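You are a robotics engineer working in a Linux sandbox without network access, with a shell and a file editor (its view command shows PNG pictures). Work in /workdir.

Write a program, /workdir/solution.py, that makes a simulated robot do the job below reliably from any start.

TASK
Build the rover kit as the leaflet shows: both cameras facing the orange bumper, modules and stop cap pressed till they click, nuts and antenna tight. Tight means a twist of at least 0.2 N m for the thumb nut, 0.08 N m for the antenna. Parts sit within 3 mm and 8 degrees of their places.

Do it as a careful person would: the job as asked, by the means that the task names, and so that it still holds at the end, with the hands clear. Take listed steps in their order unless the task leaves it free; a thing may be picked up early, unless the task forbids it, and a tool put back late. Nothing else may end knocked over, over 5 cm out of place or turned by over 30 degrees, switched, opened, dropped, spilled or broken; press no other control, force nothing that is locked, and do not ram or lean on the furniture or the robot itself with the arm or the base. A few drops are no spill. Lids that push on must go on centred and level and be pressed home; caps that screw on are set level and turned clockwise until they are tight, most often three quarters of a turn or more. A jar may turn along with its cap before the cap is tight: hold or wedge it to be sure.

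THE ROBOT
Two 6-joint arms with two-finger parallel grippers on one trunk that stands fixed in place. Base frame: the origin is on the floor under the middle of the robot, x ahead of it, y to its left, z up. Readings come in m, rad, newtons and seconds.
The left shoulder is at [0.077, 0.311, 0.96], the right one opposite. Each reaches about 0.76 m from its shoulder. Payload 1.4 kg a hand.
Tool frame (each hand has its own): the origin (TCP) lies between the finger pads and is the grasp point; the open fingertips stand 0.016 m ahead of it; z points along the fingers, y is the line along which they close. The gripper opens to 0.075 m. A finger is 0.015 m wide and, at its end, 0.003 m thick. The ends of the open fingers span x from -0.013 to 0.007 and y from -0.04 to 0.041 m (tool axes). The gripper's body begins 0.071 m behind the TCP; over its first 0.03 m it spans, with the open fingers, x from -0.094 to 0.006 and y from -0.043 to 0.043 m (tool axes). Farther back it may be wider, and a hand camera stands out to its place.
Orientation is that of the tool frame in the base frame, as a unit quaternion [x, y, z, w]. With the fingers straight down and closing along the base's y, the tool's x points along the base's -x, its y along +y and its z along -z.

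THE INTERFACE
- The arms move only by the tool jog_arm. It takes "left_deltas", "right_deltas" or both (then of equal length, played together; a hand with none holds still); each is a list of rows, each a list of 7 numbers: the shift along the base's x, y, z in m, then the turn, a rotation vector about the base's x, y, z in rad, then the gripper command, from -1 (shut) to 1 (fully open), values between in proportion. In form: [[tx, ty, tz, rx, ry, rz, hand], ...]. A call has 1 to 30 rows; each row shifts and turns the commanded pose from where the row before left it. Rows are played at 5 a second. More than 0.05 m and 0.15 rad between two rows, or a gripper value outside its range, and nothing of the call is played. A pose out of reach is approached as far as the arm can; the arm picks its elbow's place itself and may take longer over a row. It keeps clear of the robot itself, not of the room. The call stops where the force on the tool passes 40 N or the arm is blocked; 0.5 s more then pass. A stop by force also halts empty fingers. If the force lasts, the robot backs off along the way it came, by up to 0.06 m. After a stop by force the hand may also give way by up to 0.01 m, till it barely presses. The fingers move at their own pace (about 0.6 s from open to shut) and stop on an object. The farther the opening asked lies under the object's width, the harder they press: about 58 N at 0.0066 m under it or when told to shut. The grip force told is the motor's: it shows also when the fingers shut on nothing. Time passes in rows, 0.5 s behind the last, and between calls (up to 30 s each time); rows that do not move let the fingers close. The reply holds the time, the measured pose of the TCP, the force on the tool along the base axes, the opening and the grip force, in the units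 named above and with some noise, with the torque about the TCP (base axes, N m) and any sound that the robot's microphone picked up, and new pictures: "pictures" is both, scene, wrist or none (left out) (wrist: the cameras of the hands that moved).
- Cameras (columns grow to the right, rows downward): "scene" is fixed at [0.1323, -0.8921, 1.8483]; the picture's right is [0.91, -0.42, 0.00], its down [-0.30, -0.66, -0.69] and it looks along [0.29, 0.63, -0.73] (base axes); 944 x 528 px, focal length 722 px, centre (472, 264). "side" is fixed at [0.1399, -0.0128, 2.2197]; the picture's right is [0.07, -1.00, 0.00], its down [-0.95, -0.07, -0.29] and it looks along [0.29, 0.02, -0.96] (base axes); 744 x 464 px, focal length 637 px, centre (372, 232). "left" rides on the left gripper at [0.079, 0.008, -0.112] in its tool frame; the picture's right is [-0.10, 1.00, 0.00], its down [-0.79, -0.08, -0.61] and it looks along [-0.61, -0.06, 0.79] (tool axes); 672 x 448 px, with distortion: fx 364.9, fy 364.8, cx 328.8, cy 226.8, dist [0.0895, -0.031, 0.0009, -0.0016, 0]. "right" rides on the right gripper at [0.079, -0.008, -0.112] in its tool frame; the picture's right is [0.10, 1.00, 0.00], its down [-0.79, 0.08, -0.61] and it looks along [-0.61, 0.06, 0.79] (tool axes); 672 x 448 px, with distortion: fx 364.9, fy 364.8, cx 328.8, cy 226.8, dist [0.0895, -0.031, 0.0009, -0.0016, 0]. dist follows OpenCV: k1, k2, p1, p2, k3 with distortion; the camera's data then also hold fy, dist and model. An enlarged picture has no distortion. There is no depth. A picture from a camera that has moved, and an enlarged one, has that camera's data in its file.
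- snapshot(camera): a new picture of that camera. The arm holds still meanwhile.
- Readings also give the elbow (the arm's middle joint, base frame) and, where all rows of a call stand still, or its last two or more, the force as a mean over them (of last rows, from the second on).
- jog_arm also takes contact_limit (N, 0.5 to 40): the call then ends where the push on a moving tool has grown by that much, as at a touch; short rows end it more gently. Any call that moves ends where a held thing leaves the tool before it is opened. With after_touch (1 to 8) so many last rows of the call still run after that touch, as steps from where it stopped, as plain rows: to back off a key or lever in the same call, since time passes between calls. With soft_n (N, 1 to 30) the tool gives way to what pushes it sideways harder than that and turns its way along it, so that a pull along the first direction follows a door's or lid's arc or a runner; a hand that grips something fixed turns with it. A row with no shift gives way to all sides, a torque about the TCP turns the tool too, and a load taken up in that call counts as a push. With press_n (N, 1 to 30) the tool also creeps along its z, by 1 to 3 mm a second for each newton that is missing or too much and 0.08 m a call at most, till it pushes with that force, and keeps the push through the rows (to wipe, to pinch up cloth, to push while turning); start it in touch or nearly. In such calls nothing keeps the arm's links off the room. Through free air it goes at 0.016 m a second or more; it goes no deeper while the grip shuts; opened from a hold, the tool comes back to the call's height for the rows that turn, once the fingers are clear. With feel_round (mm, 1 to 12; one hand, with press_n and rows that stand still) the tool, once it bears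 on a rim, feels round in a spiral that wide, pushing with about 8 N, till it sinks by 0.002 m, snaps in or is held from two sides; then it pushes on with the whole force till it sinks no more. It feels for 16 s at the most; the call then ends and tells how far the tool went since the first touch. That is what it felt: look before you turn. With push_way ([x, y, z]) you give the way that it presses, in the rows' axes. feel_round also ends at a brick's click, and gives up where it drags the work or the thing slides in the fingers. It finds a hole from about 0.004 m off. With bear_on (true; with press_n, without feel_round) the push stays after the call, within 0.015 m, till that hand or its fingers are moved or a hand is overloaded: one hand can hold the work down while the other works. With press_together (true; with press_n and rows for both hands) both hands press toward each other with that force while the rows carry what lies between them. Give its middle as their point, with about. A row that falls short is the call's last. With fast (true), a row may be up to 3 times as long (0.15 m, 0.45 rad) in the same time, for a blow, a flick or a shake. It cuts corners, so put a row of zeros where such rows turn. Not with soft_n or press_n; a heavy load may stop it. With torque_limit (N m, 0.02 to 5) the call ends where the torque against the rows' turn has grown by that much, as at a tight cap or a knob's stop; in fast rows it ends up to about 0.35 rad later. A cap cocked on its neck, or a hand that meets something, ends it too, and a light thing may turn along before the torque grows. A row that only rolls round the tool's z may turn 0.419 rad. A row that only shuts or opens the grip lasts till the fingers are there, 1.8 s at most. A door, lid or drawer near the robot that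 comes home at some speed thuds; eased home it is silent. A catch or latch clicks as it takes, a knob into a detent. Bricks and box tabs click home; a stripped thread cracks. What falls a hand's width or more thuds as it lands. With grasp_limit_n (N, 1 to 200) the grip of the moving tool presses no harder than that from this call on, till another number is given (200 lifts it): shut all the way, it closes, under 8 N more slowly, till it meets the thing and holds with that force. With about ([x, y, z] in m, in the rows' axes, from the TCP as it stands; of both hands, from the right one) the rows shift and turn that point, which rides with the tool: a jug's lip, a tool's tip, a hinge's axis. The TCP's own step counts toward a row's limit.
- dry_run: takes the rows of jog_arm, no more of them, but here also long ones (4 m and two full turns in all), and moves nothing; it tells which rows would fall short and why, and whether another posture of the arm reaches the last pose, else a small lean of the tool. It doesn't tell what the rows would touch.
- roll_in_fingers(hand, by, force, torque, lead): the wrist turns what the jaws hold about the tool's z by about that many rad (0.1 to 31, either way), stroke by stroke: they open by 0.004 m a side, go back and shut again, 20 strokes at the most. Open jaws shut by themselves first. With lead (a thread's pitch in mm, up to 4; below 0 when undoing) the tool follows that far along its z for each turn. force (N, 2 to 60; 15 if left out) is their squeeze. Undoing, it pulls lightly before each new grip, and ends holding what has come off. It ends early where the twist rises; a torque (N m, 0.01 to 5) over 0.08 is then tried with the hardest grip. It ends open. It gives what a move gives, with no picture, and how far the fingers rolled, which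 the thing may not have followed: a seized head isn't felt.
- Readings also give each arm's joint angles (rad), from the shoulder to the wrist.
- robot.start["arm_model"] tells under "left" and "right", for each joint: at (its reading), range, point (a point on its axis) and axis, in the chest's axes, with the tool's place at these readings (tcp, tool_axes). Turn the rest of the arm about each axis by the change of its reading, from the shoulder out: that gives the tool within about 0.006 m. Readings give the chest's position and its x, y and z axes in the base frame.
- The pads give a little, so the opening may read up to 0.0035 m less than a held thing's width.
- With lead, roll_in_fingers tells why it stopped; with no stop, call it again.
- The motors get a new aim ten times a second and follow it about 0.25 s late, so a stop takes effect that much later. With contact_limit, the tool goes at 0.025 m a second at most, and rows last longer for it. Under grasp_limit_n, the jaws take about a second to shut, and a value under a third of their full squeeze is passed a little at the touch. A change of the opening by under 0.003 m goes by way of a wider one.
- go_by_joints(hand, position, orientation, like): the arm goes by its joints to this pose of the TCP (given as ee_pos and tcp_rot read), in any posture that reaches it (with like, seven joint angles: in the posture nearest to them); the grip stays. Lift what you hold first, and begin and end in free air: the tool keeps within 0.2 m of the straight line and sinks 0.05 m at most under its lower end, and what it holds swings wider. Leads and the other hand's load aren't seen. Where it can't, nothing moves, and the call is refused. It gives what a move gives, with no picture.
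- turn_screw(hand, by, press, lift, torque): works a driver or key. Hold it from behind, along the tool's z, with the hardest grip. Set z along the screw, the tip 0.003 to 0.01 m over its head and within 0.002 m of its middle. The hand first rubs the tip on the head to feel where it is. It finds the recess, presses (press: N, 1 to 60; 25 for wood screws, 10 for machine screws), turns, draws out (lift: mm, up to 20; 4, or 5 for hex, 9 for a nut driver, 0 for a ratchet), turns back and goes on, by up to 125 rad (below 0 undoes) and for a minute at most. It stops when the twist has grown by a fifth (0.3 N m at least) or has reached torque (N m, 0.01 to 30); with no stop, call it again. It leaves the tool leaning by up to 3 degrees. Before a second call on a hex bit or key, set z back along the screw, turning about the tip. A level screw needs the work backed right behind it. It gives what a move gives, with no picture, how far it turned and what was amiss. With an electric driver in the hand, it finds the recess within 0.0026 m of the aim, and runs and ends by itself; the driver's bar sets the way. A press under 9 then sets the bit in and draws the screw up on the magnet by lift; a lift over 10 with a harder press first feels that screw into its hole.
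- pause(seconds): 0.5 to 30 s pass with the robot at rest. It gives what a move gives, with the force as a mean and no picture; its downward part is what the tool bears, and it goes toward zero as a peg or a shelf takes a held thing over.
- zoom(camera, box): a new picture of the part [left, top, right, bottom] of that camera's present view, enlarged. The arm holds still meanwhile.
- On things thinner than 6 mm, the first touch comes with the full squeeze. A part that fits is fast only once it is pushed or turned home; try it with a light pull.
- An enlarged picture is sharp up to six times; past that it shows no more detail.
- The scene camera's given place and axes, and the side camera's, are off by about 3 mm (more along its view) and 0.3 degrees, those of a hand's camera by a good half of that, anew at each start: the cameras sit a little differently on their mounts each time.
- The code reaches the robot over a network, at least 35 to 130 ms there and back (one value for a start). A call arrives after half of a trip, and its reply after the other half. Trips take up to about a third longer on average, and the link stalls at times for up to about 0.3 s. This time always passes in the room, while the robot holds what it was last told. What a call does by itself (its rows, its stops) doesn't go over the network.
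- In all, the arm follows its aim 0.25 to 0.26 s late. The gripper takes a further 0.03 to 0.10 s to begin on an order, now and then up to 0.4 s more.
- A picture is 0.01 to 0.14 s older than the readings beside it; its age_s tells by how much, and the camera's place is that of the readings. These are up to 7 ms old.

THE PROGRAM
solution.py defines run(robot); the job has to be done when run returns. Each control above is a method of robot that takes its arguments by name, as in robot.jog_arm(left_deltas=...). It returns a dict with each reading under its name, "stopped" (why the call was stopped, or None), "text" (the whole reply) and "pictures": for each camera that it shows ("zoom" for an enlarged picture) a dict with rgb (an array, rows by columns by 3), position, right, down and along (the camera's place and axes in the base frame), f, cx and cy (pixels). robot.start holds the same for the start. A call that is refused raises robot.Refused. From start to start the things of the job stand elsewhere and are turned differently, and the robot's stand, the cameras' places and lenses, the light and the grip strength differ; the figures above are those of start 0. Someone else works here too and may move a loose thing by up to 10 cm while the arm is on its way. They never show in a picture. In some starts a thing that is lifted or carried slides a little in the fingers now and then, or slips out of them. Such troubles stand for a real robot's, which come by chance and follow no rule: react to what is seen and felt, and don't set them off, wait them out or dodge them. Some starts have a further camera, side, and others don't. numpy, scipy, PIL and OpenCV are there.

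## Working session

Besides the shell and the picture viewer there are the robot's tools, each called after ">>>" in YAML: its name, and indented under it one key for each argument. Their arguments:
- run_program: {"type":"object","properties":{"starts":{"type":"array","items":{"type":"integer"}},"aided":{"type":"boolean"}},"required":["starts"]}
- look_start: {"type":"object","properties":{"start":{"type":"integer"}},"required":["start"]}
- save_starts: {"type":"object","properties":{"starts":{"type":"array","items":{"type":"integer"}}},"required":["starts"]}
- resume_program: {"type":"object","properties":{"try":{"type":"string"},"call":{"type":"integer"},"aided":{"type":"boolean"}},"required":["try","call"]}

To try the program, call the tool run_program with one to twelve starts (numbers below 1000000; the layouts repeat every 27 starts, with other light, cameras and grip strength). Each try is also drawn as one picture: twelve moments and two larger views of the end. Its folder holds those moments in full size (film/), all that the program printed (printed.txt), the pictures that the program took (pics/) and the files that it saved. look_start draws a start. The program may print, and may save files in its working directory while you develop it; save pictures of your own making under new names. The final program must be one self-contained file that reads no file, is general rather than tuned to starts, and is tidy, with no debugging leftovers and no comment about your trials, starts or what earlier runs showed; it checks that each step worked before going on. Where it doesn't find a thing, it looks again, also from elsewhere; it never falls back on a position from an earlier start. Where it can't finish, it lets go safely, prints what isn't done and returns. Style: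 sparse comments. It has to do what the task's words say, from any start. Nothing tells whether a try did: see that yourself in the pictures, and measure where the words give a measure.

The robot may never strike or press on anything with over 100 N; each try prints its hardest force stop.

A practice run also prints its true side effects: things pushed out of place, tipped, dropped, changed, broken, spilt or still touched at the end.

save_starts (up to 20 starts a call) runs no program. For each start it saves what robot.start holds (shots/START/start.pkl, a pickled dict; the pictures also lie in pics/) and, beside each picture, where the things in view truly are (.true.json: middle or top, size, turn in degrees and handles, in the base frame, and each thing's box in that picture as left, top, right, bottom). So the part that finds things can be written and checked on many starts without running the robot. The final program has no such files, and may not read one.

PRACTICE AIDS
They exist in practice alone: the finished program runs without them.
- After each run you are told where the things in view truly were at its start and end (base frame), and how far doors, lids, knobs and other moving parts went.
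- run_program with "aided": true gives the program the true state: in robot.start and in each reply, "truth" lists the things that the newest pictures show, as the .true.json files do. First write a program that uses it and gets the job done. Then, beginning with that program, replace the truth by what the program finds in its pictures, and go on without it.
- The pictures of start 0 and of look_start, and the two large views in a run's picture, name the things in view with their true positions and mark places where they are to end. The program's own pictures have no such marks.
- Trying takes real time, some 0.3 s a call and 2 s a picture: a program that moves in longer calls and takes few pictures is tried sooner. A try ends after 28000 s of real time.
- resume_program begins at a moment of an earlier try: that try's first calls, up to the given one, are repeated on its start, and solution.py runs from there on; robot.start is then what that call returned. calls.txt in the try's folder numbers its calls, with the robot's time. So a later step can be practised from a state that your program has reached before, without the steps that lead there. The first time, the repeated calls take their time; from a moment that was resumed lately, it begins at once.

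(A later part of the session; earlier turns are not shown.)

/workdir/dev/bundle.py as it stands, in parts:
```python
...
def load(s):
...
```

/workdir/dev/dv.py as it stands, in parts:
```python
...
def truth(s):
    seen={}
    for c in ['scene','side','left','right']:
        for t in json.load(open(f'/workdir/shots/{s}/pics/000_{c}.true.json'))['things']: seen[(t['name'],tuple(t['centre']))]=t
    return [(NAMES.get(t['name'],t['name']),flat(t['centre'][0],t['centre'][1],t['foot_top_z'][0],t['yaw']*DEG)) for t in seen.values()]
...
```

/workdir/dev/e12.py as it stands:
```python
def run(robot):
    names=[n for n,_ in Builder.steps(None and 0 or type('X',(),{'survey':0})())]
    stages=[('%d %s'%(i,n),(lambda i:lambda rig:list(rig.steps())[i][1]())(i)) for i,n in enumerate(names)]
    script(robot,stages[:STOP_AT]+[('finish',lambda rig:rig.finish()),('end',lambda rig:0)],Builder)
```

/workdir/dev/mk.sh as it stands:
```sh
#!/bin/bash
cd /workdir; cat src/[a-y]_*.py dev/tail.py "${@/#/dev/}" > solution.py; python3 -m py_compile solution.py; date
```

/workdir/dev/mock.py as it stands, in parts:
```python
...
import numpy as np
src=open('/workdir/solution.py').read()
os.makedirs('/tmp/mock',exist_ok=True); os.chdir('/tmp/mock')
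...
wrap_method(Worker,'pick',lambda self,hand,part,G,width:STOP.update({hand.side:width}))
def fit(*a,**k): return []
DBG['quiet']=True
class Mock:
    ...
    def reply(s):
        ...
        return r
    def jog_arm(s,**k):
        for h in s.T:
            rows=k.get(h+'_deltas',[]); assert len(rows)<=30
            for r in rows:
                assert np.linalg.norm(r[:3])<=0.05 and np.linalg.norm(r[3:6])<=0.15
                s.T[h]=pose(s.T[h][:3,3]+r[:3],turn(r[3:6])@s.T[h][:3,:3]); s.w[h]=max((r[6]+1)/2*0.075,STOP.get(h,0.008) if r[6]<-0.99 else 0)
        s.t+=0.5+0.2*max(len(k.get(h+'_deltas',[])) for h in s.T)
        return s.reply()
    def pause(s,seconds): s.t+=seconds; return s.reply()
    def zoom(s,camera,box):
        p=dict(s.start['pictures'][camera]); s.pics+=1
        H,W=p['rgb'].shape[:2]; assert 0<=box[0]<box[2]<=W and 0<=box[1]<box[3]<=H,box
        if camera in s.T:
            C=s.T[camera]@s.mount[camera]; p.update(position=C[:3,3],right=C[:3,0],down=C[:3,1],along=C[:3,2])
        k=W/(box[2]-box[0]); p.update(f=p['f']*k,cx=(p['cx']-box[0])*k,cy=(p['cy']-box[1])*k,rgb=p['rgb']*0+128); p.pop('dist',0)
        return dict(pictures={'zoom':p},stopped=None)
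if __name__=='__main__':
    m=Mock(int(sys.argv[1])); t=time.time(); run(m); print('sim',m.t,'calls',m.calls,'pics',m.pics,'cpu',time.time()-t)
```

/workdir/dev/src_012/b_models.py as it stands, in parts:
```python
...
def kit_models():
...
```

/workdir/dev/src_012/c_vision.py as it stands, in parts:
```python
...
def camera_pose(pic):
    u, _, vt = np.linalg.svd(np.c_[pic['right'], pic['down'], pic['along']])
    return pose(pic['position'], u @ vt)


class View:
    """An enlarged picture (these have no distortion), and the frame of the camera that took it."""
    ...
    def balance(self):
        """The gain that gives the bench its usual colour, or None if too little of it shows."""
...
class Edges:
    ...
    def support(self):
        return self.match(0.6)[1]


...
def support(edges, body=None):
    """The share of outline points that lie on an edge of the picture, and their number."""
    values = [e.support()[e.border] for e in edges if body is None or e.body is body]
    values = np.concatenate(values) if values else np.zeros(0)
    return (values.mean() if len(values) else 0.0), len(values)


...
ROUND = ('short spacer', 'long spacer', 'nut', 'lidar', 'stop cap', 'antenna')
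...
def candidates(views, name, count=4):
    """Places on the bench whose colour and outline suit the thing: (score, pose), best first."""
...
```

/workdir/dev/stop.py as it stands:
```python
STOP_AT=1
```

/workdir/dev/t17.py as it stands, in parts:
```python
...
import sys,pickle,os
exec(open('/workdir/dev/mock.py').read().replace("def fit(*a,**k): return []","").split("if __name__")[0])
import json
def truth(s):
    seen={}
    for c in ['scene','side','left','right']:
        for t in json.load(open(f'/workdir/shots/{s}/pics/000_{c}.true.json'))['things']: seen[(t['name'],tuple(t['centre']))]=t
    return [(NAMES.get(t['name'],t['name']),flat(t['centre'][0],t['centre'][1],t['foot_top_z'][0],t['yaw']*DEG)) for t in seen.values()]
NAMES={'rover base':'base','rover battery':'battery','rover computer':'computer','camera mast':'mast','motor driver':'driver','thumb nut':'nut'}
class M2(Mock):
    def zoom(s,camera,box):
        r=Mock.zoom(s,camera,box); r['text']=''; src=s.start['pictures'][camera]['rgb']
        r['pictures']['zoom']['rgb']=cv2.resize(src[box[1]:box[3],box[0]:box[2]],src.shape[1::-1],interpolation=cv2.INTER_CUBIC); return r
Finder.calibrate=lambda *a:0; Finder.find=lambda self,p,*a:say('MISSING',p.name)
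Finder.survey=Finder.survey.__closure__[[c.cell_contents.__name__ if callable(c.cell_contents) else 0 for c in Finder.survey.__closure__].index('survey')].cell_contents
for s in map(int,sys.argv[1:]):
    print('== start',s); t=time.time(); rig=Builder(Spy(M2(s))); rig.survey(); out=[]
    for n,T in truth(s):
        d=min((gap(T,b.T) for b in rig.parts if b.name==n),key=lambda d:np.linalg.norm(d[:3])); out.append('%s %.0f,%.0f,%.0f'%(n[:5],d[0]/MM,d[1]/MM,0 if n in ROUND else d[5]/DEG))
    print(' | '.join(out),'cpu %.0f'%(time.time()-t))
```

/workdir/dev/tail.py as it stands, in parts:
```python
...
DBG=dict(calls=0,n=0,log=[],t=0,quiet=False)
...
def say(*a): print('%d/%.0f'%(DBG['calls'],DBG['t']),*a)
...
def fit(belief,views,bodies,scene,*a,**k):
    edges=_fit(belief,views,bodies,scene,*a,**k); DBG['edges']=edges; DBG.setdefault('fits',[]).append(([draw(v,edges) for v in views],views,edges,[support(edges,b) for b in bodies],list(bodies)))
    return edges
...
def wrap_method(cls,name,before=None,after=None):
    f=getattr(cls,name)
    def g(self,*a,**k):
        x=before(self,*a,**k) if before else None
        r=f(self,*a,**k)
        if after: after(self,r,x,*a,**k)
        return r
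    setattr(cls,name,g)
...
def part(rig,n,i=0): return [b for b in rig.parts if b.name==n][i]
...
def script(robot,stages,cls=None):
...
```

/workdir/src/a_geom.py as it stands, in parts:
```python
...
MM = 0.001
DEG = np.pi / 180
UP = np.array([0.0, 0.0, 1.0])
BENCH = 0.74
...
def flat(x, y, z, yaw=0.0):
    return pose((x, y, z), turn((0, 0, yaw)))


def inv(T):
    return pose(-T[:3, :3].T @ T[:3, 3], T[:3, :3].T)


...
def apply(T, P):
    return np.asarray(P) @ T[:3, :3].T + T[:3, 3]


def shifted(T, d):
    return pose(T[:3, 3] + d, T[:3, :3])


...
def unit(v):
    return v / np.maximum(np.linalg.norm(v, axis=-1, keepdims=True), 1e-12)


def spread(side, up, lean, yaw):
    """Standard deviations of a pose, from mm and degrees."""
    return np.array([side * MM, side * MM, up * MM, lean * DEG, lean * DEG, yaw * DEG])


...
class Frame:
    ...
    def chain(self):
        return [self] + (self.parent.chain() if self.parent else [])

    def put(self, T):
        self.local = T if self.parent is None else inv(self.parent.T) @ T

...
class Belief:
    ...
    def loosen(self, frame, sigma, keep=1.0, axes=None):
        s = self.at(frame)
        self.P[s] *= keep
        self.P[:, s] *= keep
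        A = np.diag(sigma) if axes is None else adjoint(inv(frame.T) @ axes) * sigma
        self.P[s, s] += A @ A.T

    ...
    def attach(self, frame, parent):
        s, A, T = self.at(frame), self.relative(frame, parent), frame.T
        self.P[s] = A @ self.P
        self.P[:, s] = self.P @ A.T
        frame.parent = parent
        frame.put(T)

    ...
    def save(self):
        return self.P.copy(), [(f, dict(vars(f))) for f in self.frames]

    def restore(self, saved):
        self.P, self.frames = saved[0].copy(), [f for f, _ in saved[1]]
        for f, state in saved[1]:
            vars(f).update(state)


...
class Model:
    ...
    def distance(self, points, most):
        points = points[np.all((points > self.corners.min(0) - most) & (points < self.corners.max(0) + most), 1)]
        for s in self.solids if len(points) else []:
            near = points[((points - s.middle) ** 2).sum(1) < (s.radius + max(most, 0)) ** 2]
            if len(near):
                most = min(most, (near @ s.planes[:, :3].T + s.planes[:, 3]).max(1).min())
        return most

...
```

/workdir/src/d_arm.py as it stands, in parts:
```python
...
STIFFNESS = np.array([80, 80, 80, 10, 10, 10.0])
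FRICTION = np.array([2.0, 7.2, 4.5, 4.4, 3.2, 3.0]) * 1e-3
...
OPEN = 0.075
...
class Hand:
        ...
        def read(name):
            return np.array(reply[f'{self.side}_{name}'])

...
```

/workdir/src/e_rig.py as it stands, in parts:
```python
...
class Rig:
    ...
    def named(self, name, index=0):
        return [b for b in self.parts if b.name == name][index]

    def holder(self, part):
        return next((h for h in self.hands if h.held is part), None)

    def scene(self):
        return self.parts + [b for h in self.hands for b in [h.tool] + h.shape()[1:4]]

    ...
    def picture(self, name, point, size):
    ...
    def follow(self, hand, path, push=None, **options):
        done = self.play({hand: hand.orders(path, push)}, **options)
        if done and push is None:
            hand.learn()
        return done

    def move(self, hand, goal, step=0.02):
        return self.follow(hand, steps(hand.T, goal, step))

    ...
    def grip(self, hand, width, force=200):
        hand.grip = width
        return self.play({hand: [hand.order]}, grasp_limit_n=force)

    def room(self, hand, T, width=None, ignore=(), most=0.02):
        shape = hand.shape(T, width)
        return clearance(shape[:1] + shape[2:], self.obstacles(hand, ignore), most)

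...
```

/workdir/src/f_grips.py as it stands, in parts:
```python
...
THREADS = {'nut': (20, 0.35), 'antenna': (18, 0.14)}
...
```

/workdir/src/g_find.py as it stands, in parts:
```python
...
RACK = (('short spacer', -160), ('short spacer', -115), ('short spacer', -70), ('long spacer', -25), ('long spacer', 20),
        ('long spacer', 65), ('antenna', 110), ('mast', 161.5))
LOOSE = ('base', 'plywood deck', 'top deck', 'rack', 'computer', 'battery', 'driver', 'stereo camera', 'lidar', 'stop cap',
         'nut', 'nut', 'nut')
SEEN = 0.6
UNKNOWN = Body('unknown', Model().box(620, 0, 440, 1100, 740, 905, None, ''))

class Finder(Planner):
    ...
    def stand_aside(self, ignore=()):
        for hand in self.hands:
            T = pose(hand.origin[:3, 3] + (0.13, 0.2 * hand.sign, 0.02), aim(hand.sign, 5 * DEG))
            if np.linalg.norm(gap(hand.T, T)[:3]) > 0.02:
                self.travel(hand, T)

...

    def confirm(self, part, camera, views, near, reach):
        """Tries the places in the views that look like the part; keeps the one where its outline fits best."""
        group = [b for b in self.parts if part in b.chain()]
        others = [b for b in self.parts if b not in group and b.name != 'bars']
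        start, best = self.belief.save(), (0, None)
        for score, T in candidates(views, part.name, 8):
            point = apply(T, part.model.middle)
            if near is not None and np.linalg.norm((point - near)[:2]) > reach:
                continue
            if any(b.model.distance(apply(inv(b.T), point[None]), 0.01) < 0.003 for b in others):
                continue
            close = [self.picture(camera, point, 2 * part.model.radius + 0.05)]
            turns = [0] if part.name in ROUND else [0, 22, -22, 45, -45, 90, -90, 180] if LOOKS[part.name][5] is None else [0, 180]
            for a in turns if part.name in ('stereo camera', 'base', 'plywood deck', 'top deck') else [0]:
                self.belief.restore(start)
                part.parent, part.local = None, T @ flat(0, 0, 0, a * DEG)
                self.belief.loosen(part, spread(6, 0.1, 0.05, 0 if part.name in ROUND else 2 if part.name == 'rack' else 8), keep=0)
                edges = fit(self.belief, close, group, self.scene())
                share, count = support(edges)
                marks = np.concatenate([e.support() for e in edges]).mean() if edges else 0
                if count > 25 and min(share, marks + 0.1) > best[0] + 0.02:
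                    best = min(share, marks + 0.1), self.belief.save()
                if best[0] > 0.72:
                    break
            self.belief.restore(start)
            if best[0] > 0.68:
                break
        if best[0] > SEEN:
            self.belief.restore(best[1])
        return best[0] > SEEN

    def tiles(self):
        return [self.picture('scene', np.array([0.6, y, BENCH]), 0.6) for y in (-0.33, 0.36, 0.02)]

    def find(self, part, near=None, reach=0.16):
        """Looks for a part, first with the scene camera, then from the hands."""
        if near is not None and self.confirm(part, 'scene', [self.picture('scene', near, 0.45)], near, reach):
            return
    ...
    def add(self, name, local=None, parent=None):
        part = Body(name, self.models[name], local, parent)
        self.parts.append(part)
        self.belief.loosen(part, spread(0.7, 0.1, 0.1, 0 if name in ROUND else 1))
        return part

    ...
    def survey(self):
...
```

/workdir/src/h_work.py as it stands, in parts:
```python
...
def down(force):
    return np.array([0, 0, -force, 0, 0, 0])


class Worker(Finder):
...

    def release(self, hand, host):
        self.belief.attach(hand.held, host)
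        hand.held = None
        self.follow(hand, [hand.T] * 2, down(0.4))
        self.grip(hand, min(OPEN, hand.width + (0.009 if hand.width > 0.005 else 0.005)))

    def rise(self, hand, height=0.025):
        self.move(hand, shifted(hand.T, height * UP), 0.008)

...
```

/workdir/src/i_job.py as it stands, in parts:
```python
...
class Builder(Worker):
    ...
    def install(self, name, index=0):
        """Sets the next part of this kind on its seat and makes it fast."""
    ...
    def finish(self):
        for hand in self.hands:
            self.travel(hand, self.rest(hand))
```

View /tmp/m.png

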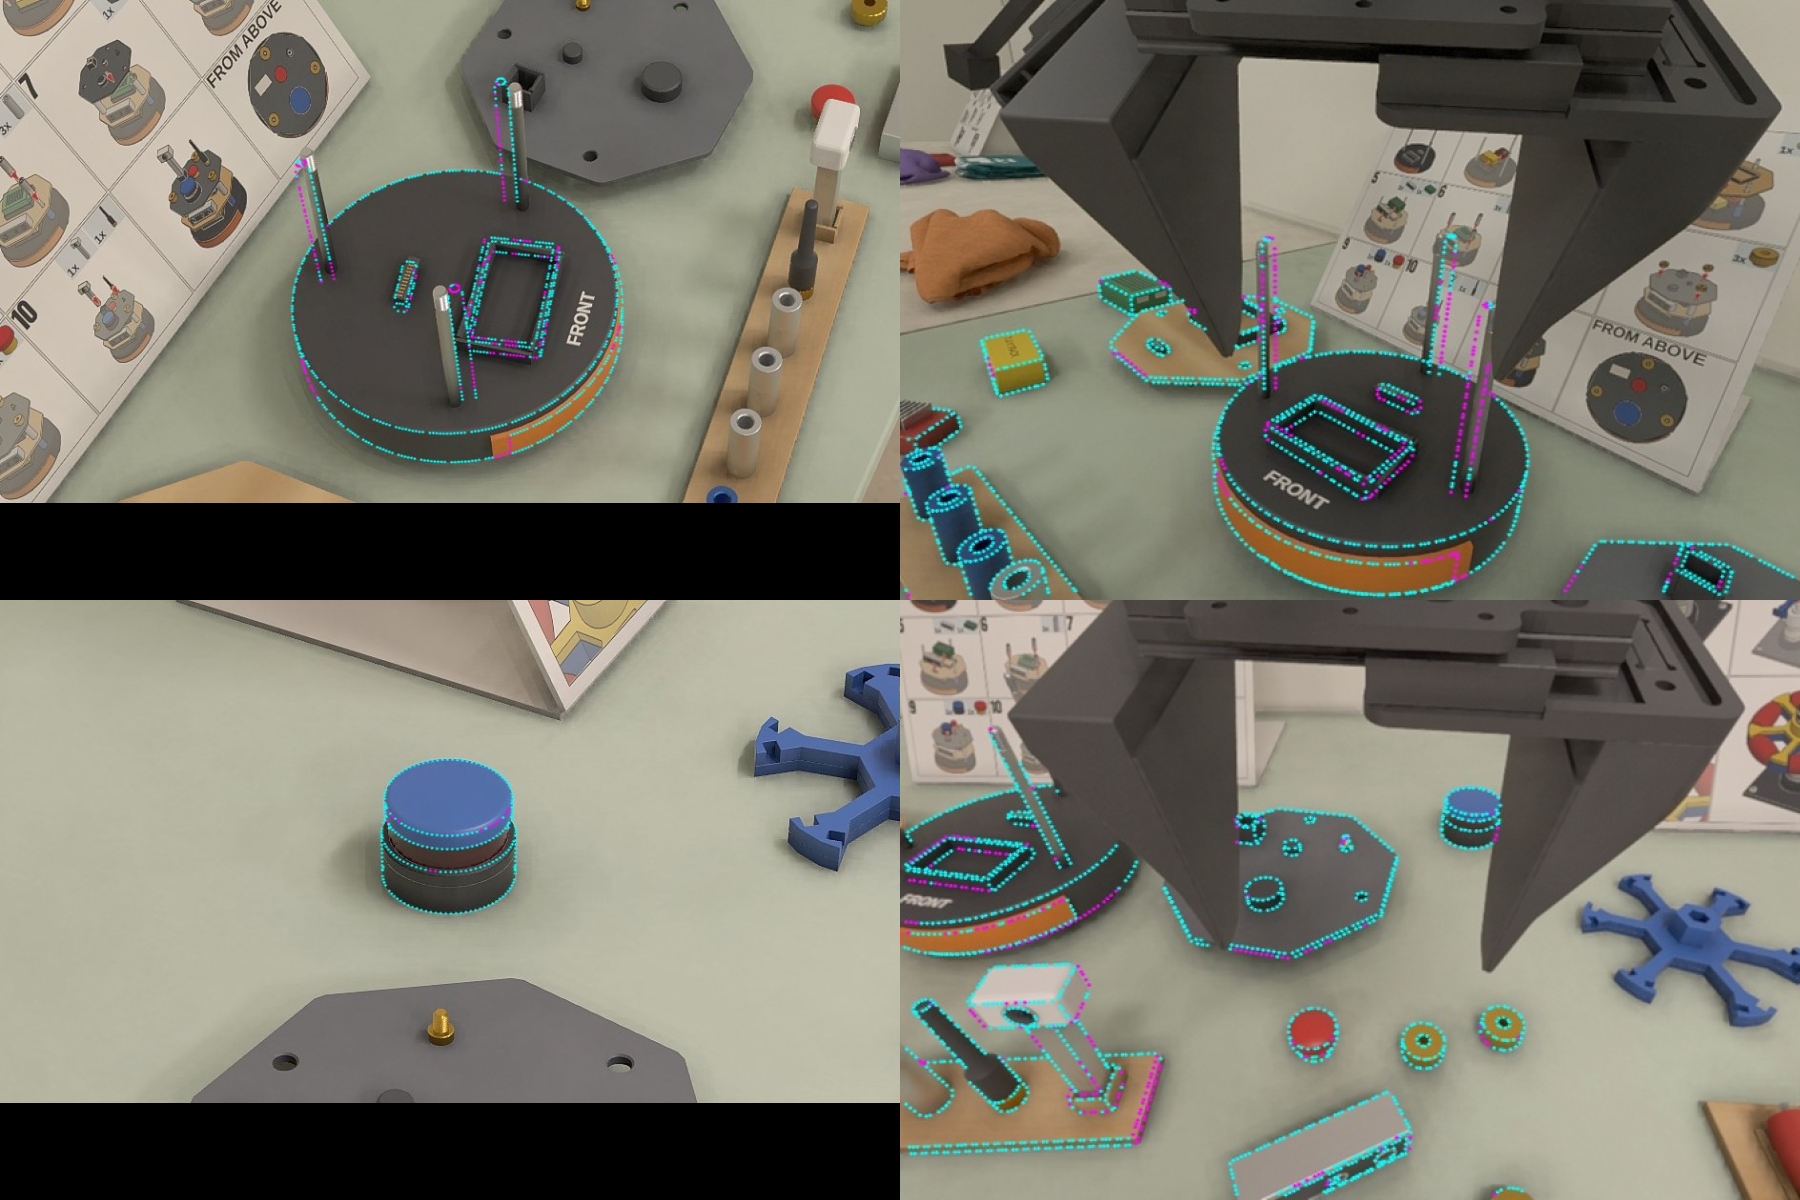

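```bash
cd /workdir; python3 - <<'E'
s=open('src/g_find.py').read()
a=s.index("    def confirm(self"); b=s.index("    def tiles(self)")
s=s[:a]+'''    def confirm(self, part, camera, views, near, reach):
        """Tries the places in the views that look like the part; keeps the one where its outline fits best."""
        group = [b for b in self.parts if part in b.chain()]
        others = [b for b in self.parts if b not in group and b.name != 'bars']
        start = self.belief.save()

        def trial(view, T, side, yaw):
            self.belief.restore(start)
            part.parent, part.local = None, T
            self.belief.loosen(part, spread(side, 0.1, 0.05, 0 if part.name in ROUND else yaw), keep=0)
            edges = fit(self.belief, [view], group, self.scene())
            share, count = support(edges)
            marks = np.concatenate([e.support() for e in edges]).mean() if count > 25 else -1
            return min(share, marks + 0.1), part.T, self.belief.save()

        best = 0, None, None
        for _, T in candidates(views, part.name, 8):
            self.belief.restore(start)
            point = apply(T, part.model.middle)
            if near is not None and np.linalg.norm((point - near)[:2]) > reach:
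                continue
            if any(b.model.distance(apply(inv(b.T), point[None]), 0.01) < 0.003 for b in others):
                continue
            view = self.picture(camera, point, 2 * part.model.radius + 0.05)
            found = trial(view, T, 6, 2 if part.name == 'rack' else 8)
            for a in TURNS.get(part.name, ()):
                if 0.2 < found[0] < GOOD or part.name == 'stereo camera':
                    found = max(found, trial(view, T @ flat(0, 0, 0, a * DEG), 6, 8), key=lambda f: f[0] - 0.02 * (f is not found))
            for a in (6, -6) * (part.name == 'base'):
                found = max(found, trial(view, found[1] @ flat(0, 0, 0, a * DEG), 2, 1.5), key=lambda f: f[0] - 0.02 * (f is not found))
            best = max(best, found, key=lambda f: f[0])
            if best[0] > GOOD:
                break
        self.belief.restore(best[2] if best[0] > SEEN else start)
        return best[0] > SEEN

'''+s[b:]
s=s.replace("SEEN = 0.6\n","TURNS = {'stereo camera': (180,), **dict.fromkeys(LOOSE[:3], (15, -15, 30, -30, 45, -45, 90, -90, 180))}\nSEEN, GOOD = 0.58, 0.64\n")
open('src/g_find.py','w').write(s)
E
cat > dev/worlds.py <<'E'
exec(open('/workdir/dev/dv.py').read())
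import os
W={}
for s in range(17):
    st=pickle.load(open(f'/workdir/shots/{s}/start.pkl','rb')); t=truth(s)
    views=[]
    for c in ('side','scene'):
        if c in st['pictures']:
            p=st['pictures'][c]; f=Frame(camera_pose(p)); g=View(p,f).balance(); views.append(View(p,f,g))
    def cands(name,ok):
        out=[]
        for v in views[::-1]:
            for sc,T in candidates([v],name,10):
                if ok(T[:3,3]) and all(np.linalg.norm((T-U)[:2,3])>0.02 for _,U in out): out.append((sc,T))
        return sorted(out,key=lambda x:-x[0])
    inside=lambda p:-0.42<p[1]<-0.15 and 0.4<p[0]<0.82 and all(np.linalg.norm((p-T[:3,3])[:2])>(0.11 if 'deck' in n else 0.025) for n,T in t)
    lid=cands('lidar',inside); cap=cands('stop cap',inside); nut=cands('nut',inside)
    sp=sorted([T for n,T in t if 'spacer' in n],key=lambda T:-T[1,3]); rack=sp[0]@flat(0.16,0,-0.008)
    d=sp[-1][:3,3]-sp[0][:3,3]; rack=flat(*(sp[0][:2,3]+unit(d)[:2]*0.16),BENCH,np.arctan2(d[1],d[0]))
    w=[(n,T) for n,T in t if 'spacer' not in n and n!='mast']+[('rack',rack)]
    for n,c in (('lidar',lid),('stop cap',cap),('nut',nut)):
        if c: w.append((n,c[0][1]))
    print(s,len(t),*['%s %s'%(n,[('%.2f %.3f %.3f'%(sc,*T[:2,3])) for sc,T in c[:1]]) for n,c in (('lidar',lid),('cap',cap),('nut',nut))])
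    W[s]=[(n,T.tolist()) for n,T in w]
json.dump(W,open('/workdir/dev/worlds.json','w'))
E
python3 dev/worlds.py
```

```text
0 16 lidar ['0.83 0.683 -0.350'] cap ['0.81 0.550 -0.200'] nut ['0.66 0.615 -0.355']
1 16 lidar ['0.81 0.653 -0.348'] cap ['0.73 0.503 -0.223'] nut ['0.61 0.560 -0.330']
2 16 lidar ['0.82 0.683 -0.340'] cap ['0.38 0.523 -0.228'] nut ['0.63 0.530 -0.323']
3 16 lidar ['0.79 0.743 -0.350'] cap ['0.73 0.495 -0.200'] nut ['0.73 0.495 -0.345']
4 16 lidar ['0.65 0.743 -0.343'] cap ['0.74 0.495 -0.253'] nut ['0.54 0.585 -0.335']
5 16 lidar ['0.76 0.658 -0.353'] cap [] nut ['0.53 0.555 -0.380']
6 16 lidar ['0.66 0.653 -0.348'] cap ['0.22 0.515 -0.290'] nut ['0.56 0.583 -0.350']
7 16 lidar ['0.61 0.740 -0.318'] cap ['0.75 0.523 -0.198'] nut ['0.61 0.500 -0.310']
8 16 lidar ['0.79 0.688 -0.333'] cap [] nut ['0.56 0.525 -0.290']
9 16 lidar ['0.80 0.663 -0.375'] cap ['0.75 0.538 -0.240'] nut ['0.54 0.548 -0.308']
10 16 lidar ['0.84 0.783 -0.345'] cap ['0.56 0.540 -0.238'] nut ['0.60 0.550 -0.348']
11 16 lidar ['0.82 0.673 -0.345'] cap ['0.74 0.540 -0.285'] nut ['0.58 0.475 -0.260']
12 16 lidar ['0.76 0.783 -0.373'] cap ['0.67 0.530 -0.265'] nut ['0.56 0.563 -0.320']
13 16 lidar ['0.82 0.668 -0.345'] cap ['0.73 0.518 -0.213'] nut ['0.57 0.583 -0.333']
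14 16 lidar ['0.74 0.698 -0.368'] cap ['0.74 0.523 -0.233'] nut ['0.68 0.568 -0.368']
15 16 lidar ['0.76 0.768 -0.338'] cap ['0.78 0.525 -0.240'] nut ['0.59 0.675 -0.340']
16 16 lidar ['0.84 0.733 -0.373'] cap ['0.81 0.543 -0.225'] nut ['0.68 0.593 -0.338']
```

```bash
cd /workdir; python3 - <<'E'
s=open('dev/mock.py').read()
s=s.replace("def fit(*a,**k): return []\n","""import json
N=int(sys.argv[1]); SKIP=int(sys.argv[2]) if len(sys.argv)>2 else 0
def _track(self,cameras,part,*a,**k):
    for c in cameras: self.picture(c,part.T[:3,3],0.2)
    if part.name in THREADS and part.parent is not None and not self.holder(part) and DBG.get('screwing'): part.put(DBG['screwing'].T)
    return 0.8
Finder.track=_track
wrap_method(Worker,'screw',lambda self,part,seat:DBG.update(screwing=seat),lambda *a:DBG.update(screwing=None))
def _sv(self):
    self.models=kit_models(); W=json.load(open('/workdir/dev/worlds.json'))[str(N)]
    if not any(n=='stop cap' for n,_ in W): W.append(('stop cap',flat(0.53,-0.21,BENCH)))
    for n,T in W:
        p=self.add(n,np.array(T))
        for small,x in RACK if n=='rack' else []: self.add(small,flat(x*MM,0,8*MM),p)
        if 'deck' in n: self.add('bars',shifted(p.T,-0.016*UP))
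    self.stand_aside()
Finder.survey=_sv
wrap_method(Worker,'press',lambda self,*a:setattr(self,'clicked',os.environ.get('TAP') is None))
def checkpoint(rig,tag): say('====',tag)
""")
s=s.replace("return dict(pictures={'zoom':p},stopped=None)","return dict(pictures={'zoom':p},stopped=None,text='')")
s=s.replace("        s.t+=0.5+0.2*max(len(k.get(h+'_deltas',[])) for h in s.T)\n        return s.reply()","        s.t+=0.5+0.2*max(len(k.get(h+'_deltas',[])) for h in s.T)\n        r=s.reply()\n        if k.get('torque_limit') and 'grasp_limit_n' not in k: r['stopped']='torque'\n        return r")
s=s.replace("def jog_arm(s,**k):","def jog_arm(s,**k):\n        if k.get('press_n'): return dict(s.reply(),text='heard: snap')")
s=s.replace("m=Mock(int(sys.argv[1]))","STOP_AT=None; m=Mock(N)")
open('dev/mock.py','w').write(s)
E
dev/mk.sh stop.py e12.py; time python3 dev/mock.py 3 2>&1 | grep -v "grip w" | cut -c1-200 | tail -120
```

```text
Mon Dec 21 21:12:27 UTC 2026
2/6 ==== 1 base
17/27 base off -0.2 0.5 0.0 0.0 0.0 0.8 at 608.0 40.0
17/27 ==== 2 driver
17/27 PLAN driver 1.00 left tilt 44 head 15 0.2s
43/53 PLAN driver 0.10 0.4s
43/53 > DRAG
43/53 > RELAY
the driver is out of reach
43/53 PLAN driver 0.10 0.3s
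43/53 > DRAG
43/53 > RELAY
the driver is out of reach
43/53 PLAN driver 0.10 0.4s
43/53 > DRAG
43/53 > RELAY
the driver is out of reach
43/53 PLAN driver 0.10 0.5s
43/53 > DRAG
43/53 > RELAY
the driver is out of reach
43/53 FAILED the driver could not be fitted
43/53 wall {'jog_arm': 0, 'zoom': 0} cpu 28
                                                                                                                                                                                                        
sim 53.20000000000002 calls 32 pics 11 cpu 48.55891013145447
real	0m50.773s
user	0m28.065s
sys	0m0.525s
```

```bash
cd /workdir; python3 - <<'E'
s=open('dev/mock.py').read()
s=s.replace("Finder.survey=_sv\n","Finder.survey=_sv\nSTIFFNESS=STIFFNESS*1e6; FRICTION=FRICTION*0\nWorker.wiggle=lambda self,hand,goal,*a:self.move(hand,shifted(goal,-0.003*UP))\n")
open('dev/mock.py','w').write(s)
E
export OMP_NUM_THREADS=1 OPENBLAS_NUM_THREADS=1; (time python3 dev/mock.py 3 > /tmp/m3.txt 2>&1) & (time python3 dev/mock.py 12 > /tmp/m12.txt 2>&1); wait; for s in 3 12; do grep -v "grip w" /tmp/m$s.txt | grep -v ==== | cut -c1-200 | tail -70; done
```

```text
15/25 base off -0.0 -0.0 0.0 0.0 0.0 -0.0 at 608.0 40.0
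15/25 PLAN driver 1.00 left tilt 44 head 15 0.3s
37/44 PLAN battery 1.00 left tilt 44 head -13 0.2s
58/62 PLAN short spacer 0.66 left tilt 58 head -10 0.9s
80/82 PLAN short spacer 0.81 left tilt 44 head -16 1.5s
102/102 PLAN short spacer 0.81 left tilt 44 head -21 1.0s
123/120 PLAN plywood deck 0.33 left tilt 52 head 1 0.5s
144/138 PLAN stereo camera 1.00 right tilt 44 head 95 0.4s
180/176 base off -0.1 0.1 0.0 0.0 0.0 0.0 at 608.0 40.0
180/176 PLAN computer 0.10 1.1s
180/176 > DRAG
188/186 PLAN computer 1.00 left tilt 44 head -39 0.1s
210/207 PLAN long spacer 0.78 left tilt 48 head -26 0.5s
233/230 PLAN long spacer 0.79 right tilt 48 head 17 1.3s
256/256 PLAN long spacer 0.81 left tilt 44 head -35 1.5s
279/281 PLAN top deck 1.00 right tilt 44 head 3 0.3s
301/300 PLAN nut 0.85 left tilt 58 head -44 0.6s
301/300     route left 0.018 4 7.0s
308/312     route left 0.018 4 5.3s
321/321 > SCREW
321/321 ARC left 9 13..-51 tilt 50
321/321 ARC right 0
327/334    >> jog_arm [] torque
329/336 PLAN nut 0.96 right tilt 48 head -3 0.1s
349/350 > SCREW
349/350 ARC left 6 -10..-50 tilt 50
349/350 ARC right 13 77..-19 tilt 62
355/364    >> jog_arm [] torque
357/366 PLAN nut 1.00 right tilt 44 head -6 0.1s
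377/384 > SCREW
377/384 ARC left 19 48..-96 tilt 50
377/384 ARC right 15 94..-18 tilt 62
385/401    >> jog_arm [] torque
387/403 PLAN stop cap 0.94 left tilt 44 head -49 0.2s
394/417     route left 0.018 None 2.0s
410/430 PLAN lidar 0.92 right tilt 52 head -4 1.0s
432/450 PLAN antenna 0.92 left tilt 52 head -39 0.3s
440/464     route left 0.018 4 5.2s
453/472 > SCREW
453/472 ARC left 9 8..-56 tilt 56
453/472 ARC right 6 60..20 tilt 62
459/484    >> jog_arm [] torque
461/486 PLAN mast 1.00 left tilt 44 head -89 0.2s
483/507     route left 0.018 None 2.7s
483/507     route left 0.01 None 2.6s
483/507     route left 0.005 None 2.8s
483/507 FAILED no clear way for the arm
483/507 wall {'jog_arm': 1, 'zoom': 0} cpu 164
                                                                                                                                                                                                        
sim 507.2999999999999 calls 297 pics 186 cpu 181.9830765724182
15/27 base off 0.0 0.0 0.0 0.0 0.0 -0.0 at 593.0 40.0
15/27 PLAN driver 1.00 left tilt 44 head -18 0.2s
37/46 PLAN battery 1.00 left tilt 44 head -31 0.2s
58/62 PLAN short spacer 0.69 left tilt 55 head -14 1.1s
80/82 PLAN short spacer 0.81 left tilt 44 head -20 1.7s
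102/102 PLAN short spacer 0.81 left tilt 44 head -26 1.2s
123/119 PLAN plywood deck 0.33 left tilt 52 head -0 0.5s
144/137 PLAN stereo camera 1.00 right tilt 44 head 84 0.5s
180/176 base off -0.1 0.1 0.0 0.0 0.0 0.0 at 593.0 40.0
180/176 PLAN computer 0.10 1.2s
180/176 > DRAG
188/186 PLAN computer 0.77 left tilt 44 head -65 0.9s
210/207 PLAN long spacer 0.80 left tilt 48 head -30 0.7s
232/227 PLAN long spacer 0.81 right tilt 44 head 15 1.0s
254/247 PLAN long spacer 0.81 left tilt 44 head -39 2.0s
277/272 PLAN top deck 1.00 right tilt 44 head -1 0.3s
299/290 PLAN nut 0.10 0.9s
299/290 > RELAY
305/298 > SET_DOWN
314/310 PLAN nut 1.00 left tilt 44 head -25 0.1s
335/328 > SCREW
335/328 ARC left 11 20..-60 tilt 50
335/328 ARC right 0
341/341    >> jog_arm [] torque
343/343 PLAN nut 1.00 right tilt 44 head -9 0.1s
363/359 > SCREW
363/359 ARC left 8 -3..-59 tilt 50
363/359 ARC right 14 82..-22 tilt 62
369/372    >> jog_arm [] torque
371/374 PLAN nut 1.00 right tilt 44 head -2 0.1s
391/391 > SCREW
391/391 ARC left 19 47..-97 tilt 44
391/391 ARC right 15 95..-17 tilt 62
399/408    >> jog_arm [] torque
401/410 PLAN stop cap 0.92 right tilt 52 head 4 0.8s
423/429 PLAN lidar 0.10 2.4s
423/429 > DRAG
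431/442 PLAN lidar 1.00 right tilt 44 head -5 0.2s
452/457 PLAN antenna 0.92 left tilt 52 head -42 0.3s
460/472     route left 0.018 4 5.0s
473/479 > SCREW
473/479 ARC left 7 -1..-49 tilt 50
473/479 ARC right 8 57..1 tilt 56
478/487    >> jog_arm [] torque
480/489 PLAN mast 1.00 left tilt 44 head -85 0.2s
503/516     route left 0.018 None 3.3s
503/516     route left 0.01 None 3.4s
503/516     route left 0.005 None 2.6s
503/516 FAILED no clear way for the arm
503/516 wall {'jog_arm': 1, 'zoom': 0} cpu 160
                                                                                                                                                                                                        
sim 516.1999999999997 calls 312 pics 191 cpu 177.75279307365417
real	2m58.768s
user	2m37.942s
sys	0m2.190s

real	3m4.628s
user	2m42.058s
sys	0m2.148s
```

```bash
cd /workdir; python3 - <<'E'
s=open('src/h_work.py').read()
old=s[s.index("    def release(self"):s.index("    def rise(self")]
new='''    def release(self, hand, host):
        part, hand.held = hand.held, None
        self.belief.attach(part, host)
        self.follow(hand, [hand.T] * 2, down(0.4))
        *wide, least = (min(OPEN, hand.width + k * MM) for k in ((18, 13, 9) if hand.width > 0.005 else (5,)))
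        self.grip(hand, next((w for w in wide if self.room(hand, hand.T, w, [part]) > 0.003), least))

'''
s=s.replace(old,new)
open('src/h_work.py','w').write(s)
E
cat > dev/e13.py <<'E'
def run(robot):
    def go(n):
        def f(rig):
            rig.jostle=lambda:rig.belief.loosen(rig.named('top deck'),spread(0.5,0,0,0.5))
            try: rig.install(n)
            except Failed as e: say('FAILED',e)
            del rig.jostle
        return n,f
    script(robot,[('survey',lambda rig:rig.survey())]+[go(n) for n in ('stop cap','lidar','antenna','mast')]+[('finish',lambda rig:rig.finish()),('end',lambda rig:0)],Builder)
E
dev/mk.sh e13.py; export OMP_NUM_THREADS=1 OPENBLAS_NUM_THREADS=1; (python3 dev/mock.py 0 > /tmp/m3.txt 2>&1) & (python3 dev/mock.py 10 > /tmp/m12.txt 2>&1); wait; for s in 3 12; do grep -v "grip w" /tmp/m$s.txt | grep -v ==== | cut -c1-200 | tail -70; done
```

```text
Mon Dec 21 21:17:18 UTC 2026
2/6 PLAN stop cap 1.00 right tilt 44 head 12 0.2s
24/26 PLAN lidar 1.00 right tilt 44 head -5 0.2s
45/41 PLAN antenna 0.76 right tilt 62 head -19 0.7s
46/44     route right 0.018 4 4.1s
53/56     route right 0.018 4 11.2s
66/65 > SCREW
66/65 ARC left 0
66/65 ARC right 10 40..-32 tilt 50
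71/74    >> jog_arm [] torque
73/76 PLAN mast 0.92 right tilt 52 head -1 0.3s
98/106 wall {'jog_arm': 0, 'zoom': 0} cpu 32
                                                                                                                                                                                                        
sim 106.30000000000001 calls 61 pics 37 cpu 32.187636852264404
2/6 PLAN stop cap 0.96 right tilt 48 head 7 0.5s
24/27 PLAN lidar 0.10 1.4s
24/27 > DRAG
24/27 > RELAY
the lidar is out of reach
24/27 PLAN lidar 0.10 1.6s
24/27 > DRAG
24/27 > RELAY
the lidar is out of reach
24/27 PLAN lidar 0.10 1.9s
24/27 > DRAG
24/27 > RELAY
the lidar is out of reach
24/27 PLAN lidar 0.10 1.9s
24/27 > DRAG
24/27 > RELAY
the lidar is out of reach
24/27 PLAN lidar 0.10 1.2s
24/27 > DRAG
24/27 > RELAY
the lidar is out of reach
24/27 FAILED the lidar could not be fitted
24/27 PLAN antenna 0.53 right tilt 62 head -7 0.8s
25/30     route right 0.018 4 4.6s
32/43     route right 0.018 4 8.6s
45/51 > SCREW
45/51 ARC left 0
45/51 ARC right 11 45..-35 tilt 56
51/64    >> jog_arm [] torque
53/66 PLAN mast 0.81 right tilt 62 head 6 0.5s
77/92 wall {'jog_arm': 0, 'zoom': 0} cpu 72
                                                                                                                                                                                                        
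sim 92.10000000000001 calls 49 pics 28 cpu 71.40989589691162
```

```bash
cd /workdir; sed -i "s#src=open('/workdir/solution.py').read()#src=open(os.environ.get('SRC','/workdir/solution.py')).read()#" dev/mock.py
cat > dev/mockall.sh <<'E'
#!/bin/bash
# mockall.sh starts...
cd /workdir; cat src/[a-y]_*.py dev/tail.py dev/stop.py dev/e12.py > /tmp/mock_src.py
export OMP_NUM_THREADS=1 OPENBLAS_NUM_THREADS=1 SRC=/tmp/mock_src.py
echo "$@" | tr ' ' '\n' | xargs -P 2 -I{} sh -c 'python3 dev/mock.py {} > /tmp/mock_{}.txt 2>&1'
E
chmod +x dev/mockall.sh; nohup dev/mockall.sh 10 15 0 1 2 4 5 6 7 8 9 11 13 14 16 >/dev/null 2>&1 &
sleep 1; cd /workdir; dev/mk.sh e13.py
```

```text
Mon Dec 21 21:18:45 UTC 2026
```

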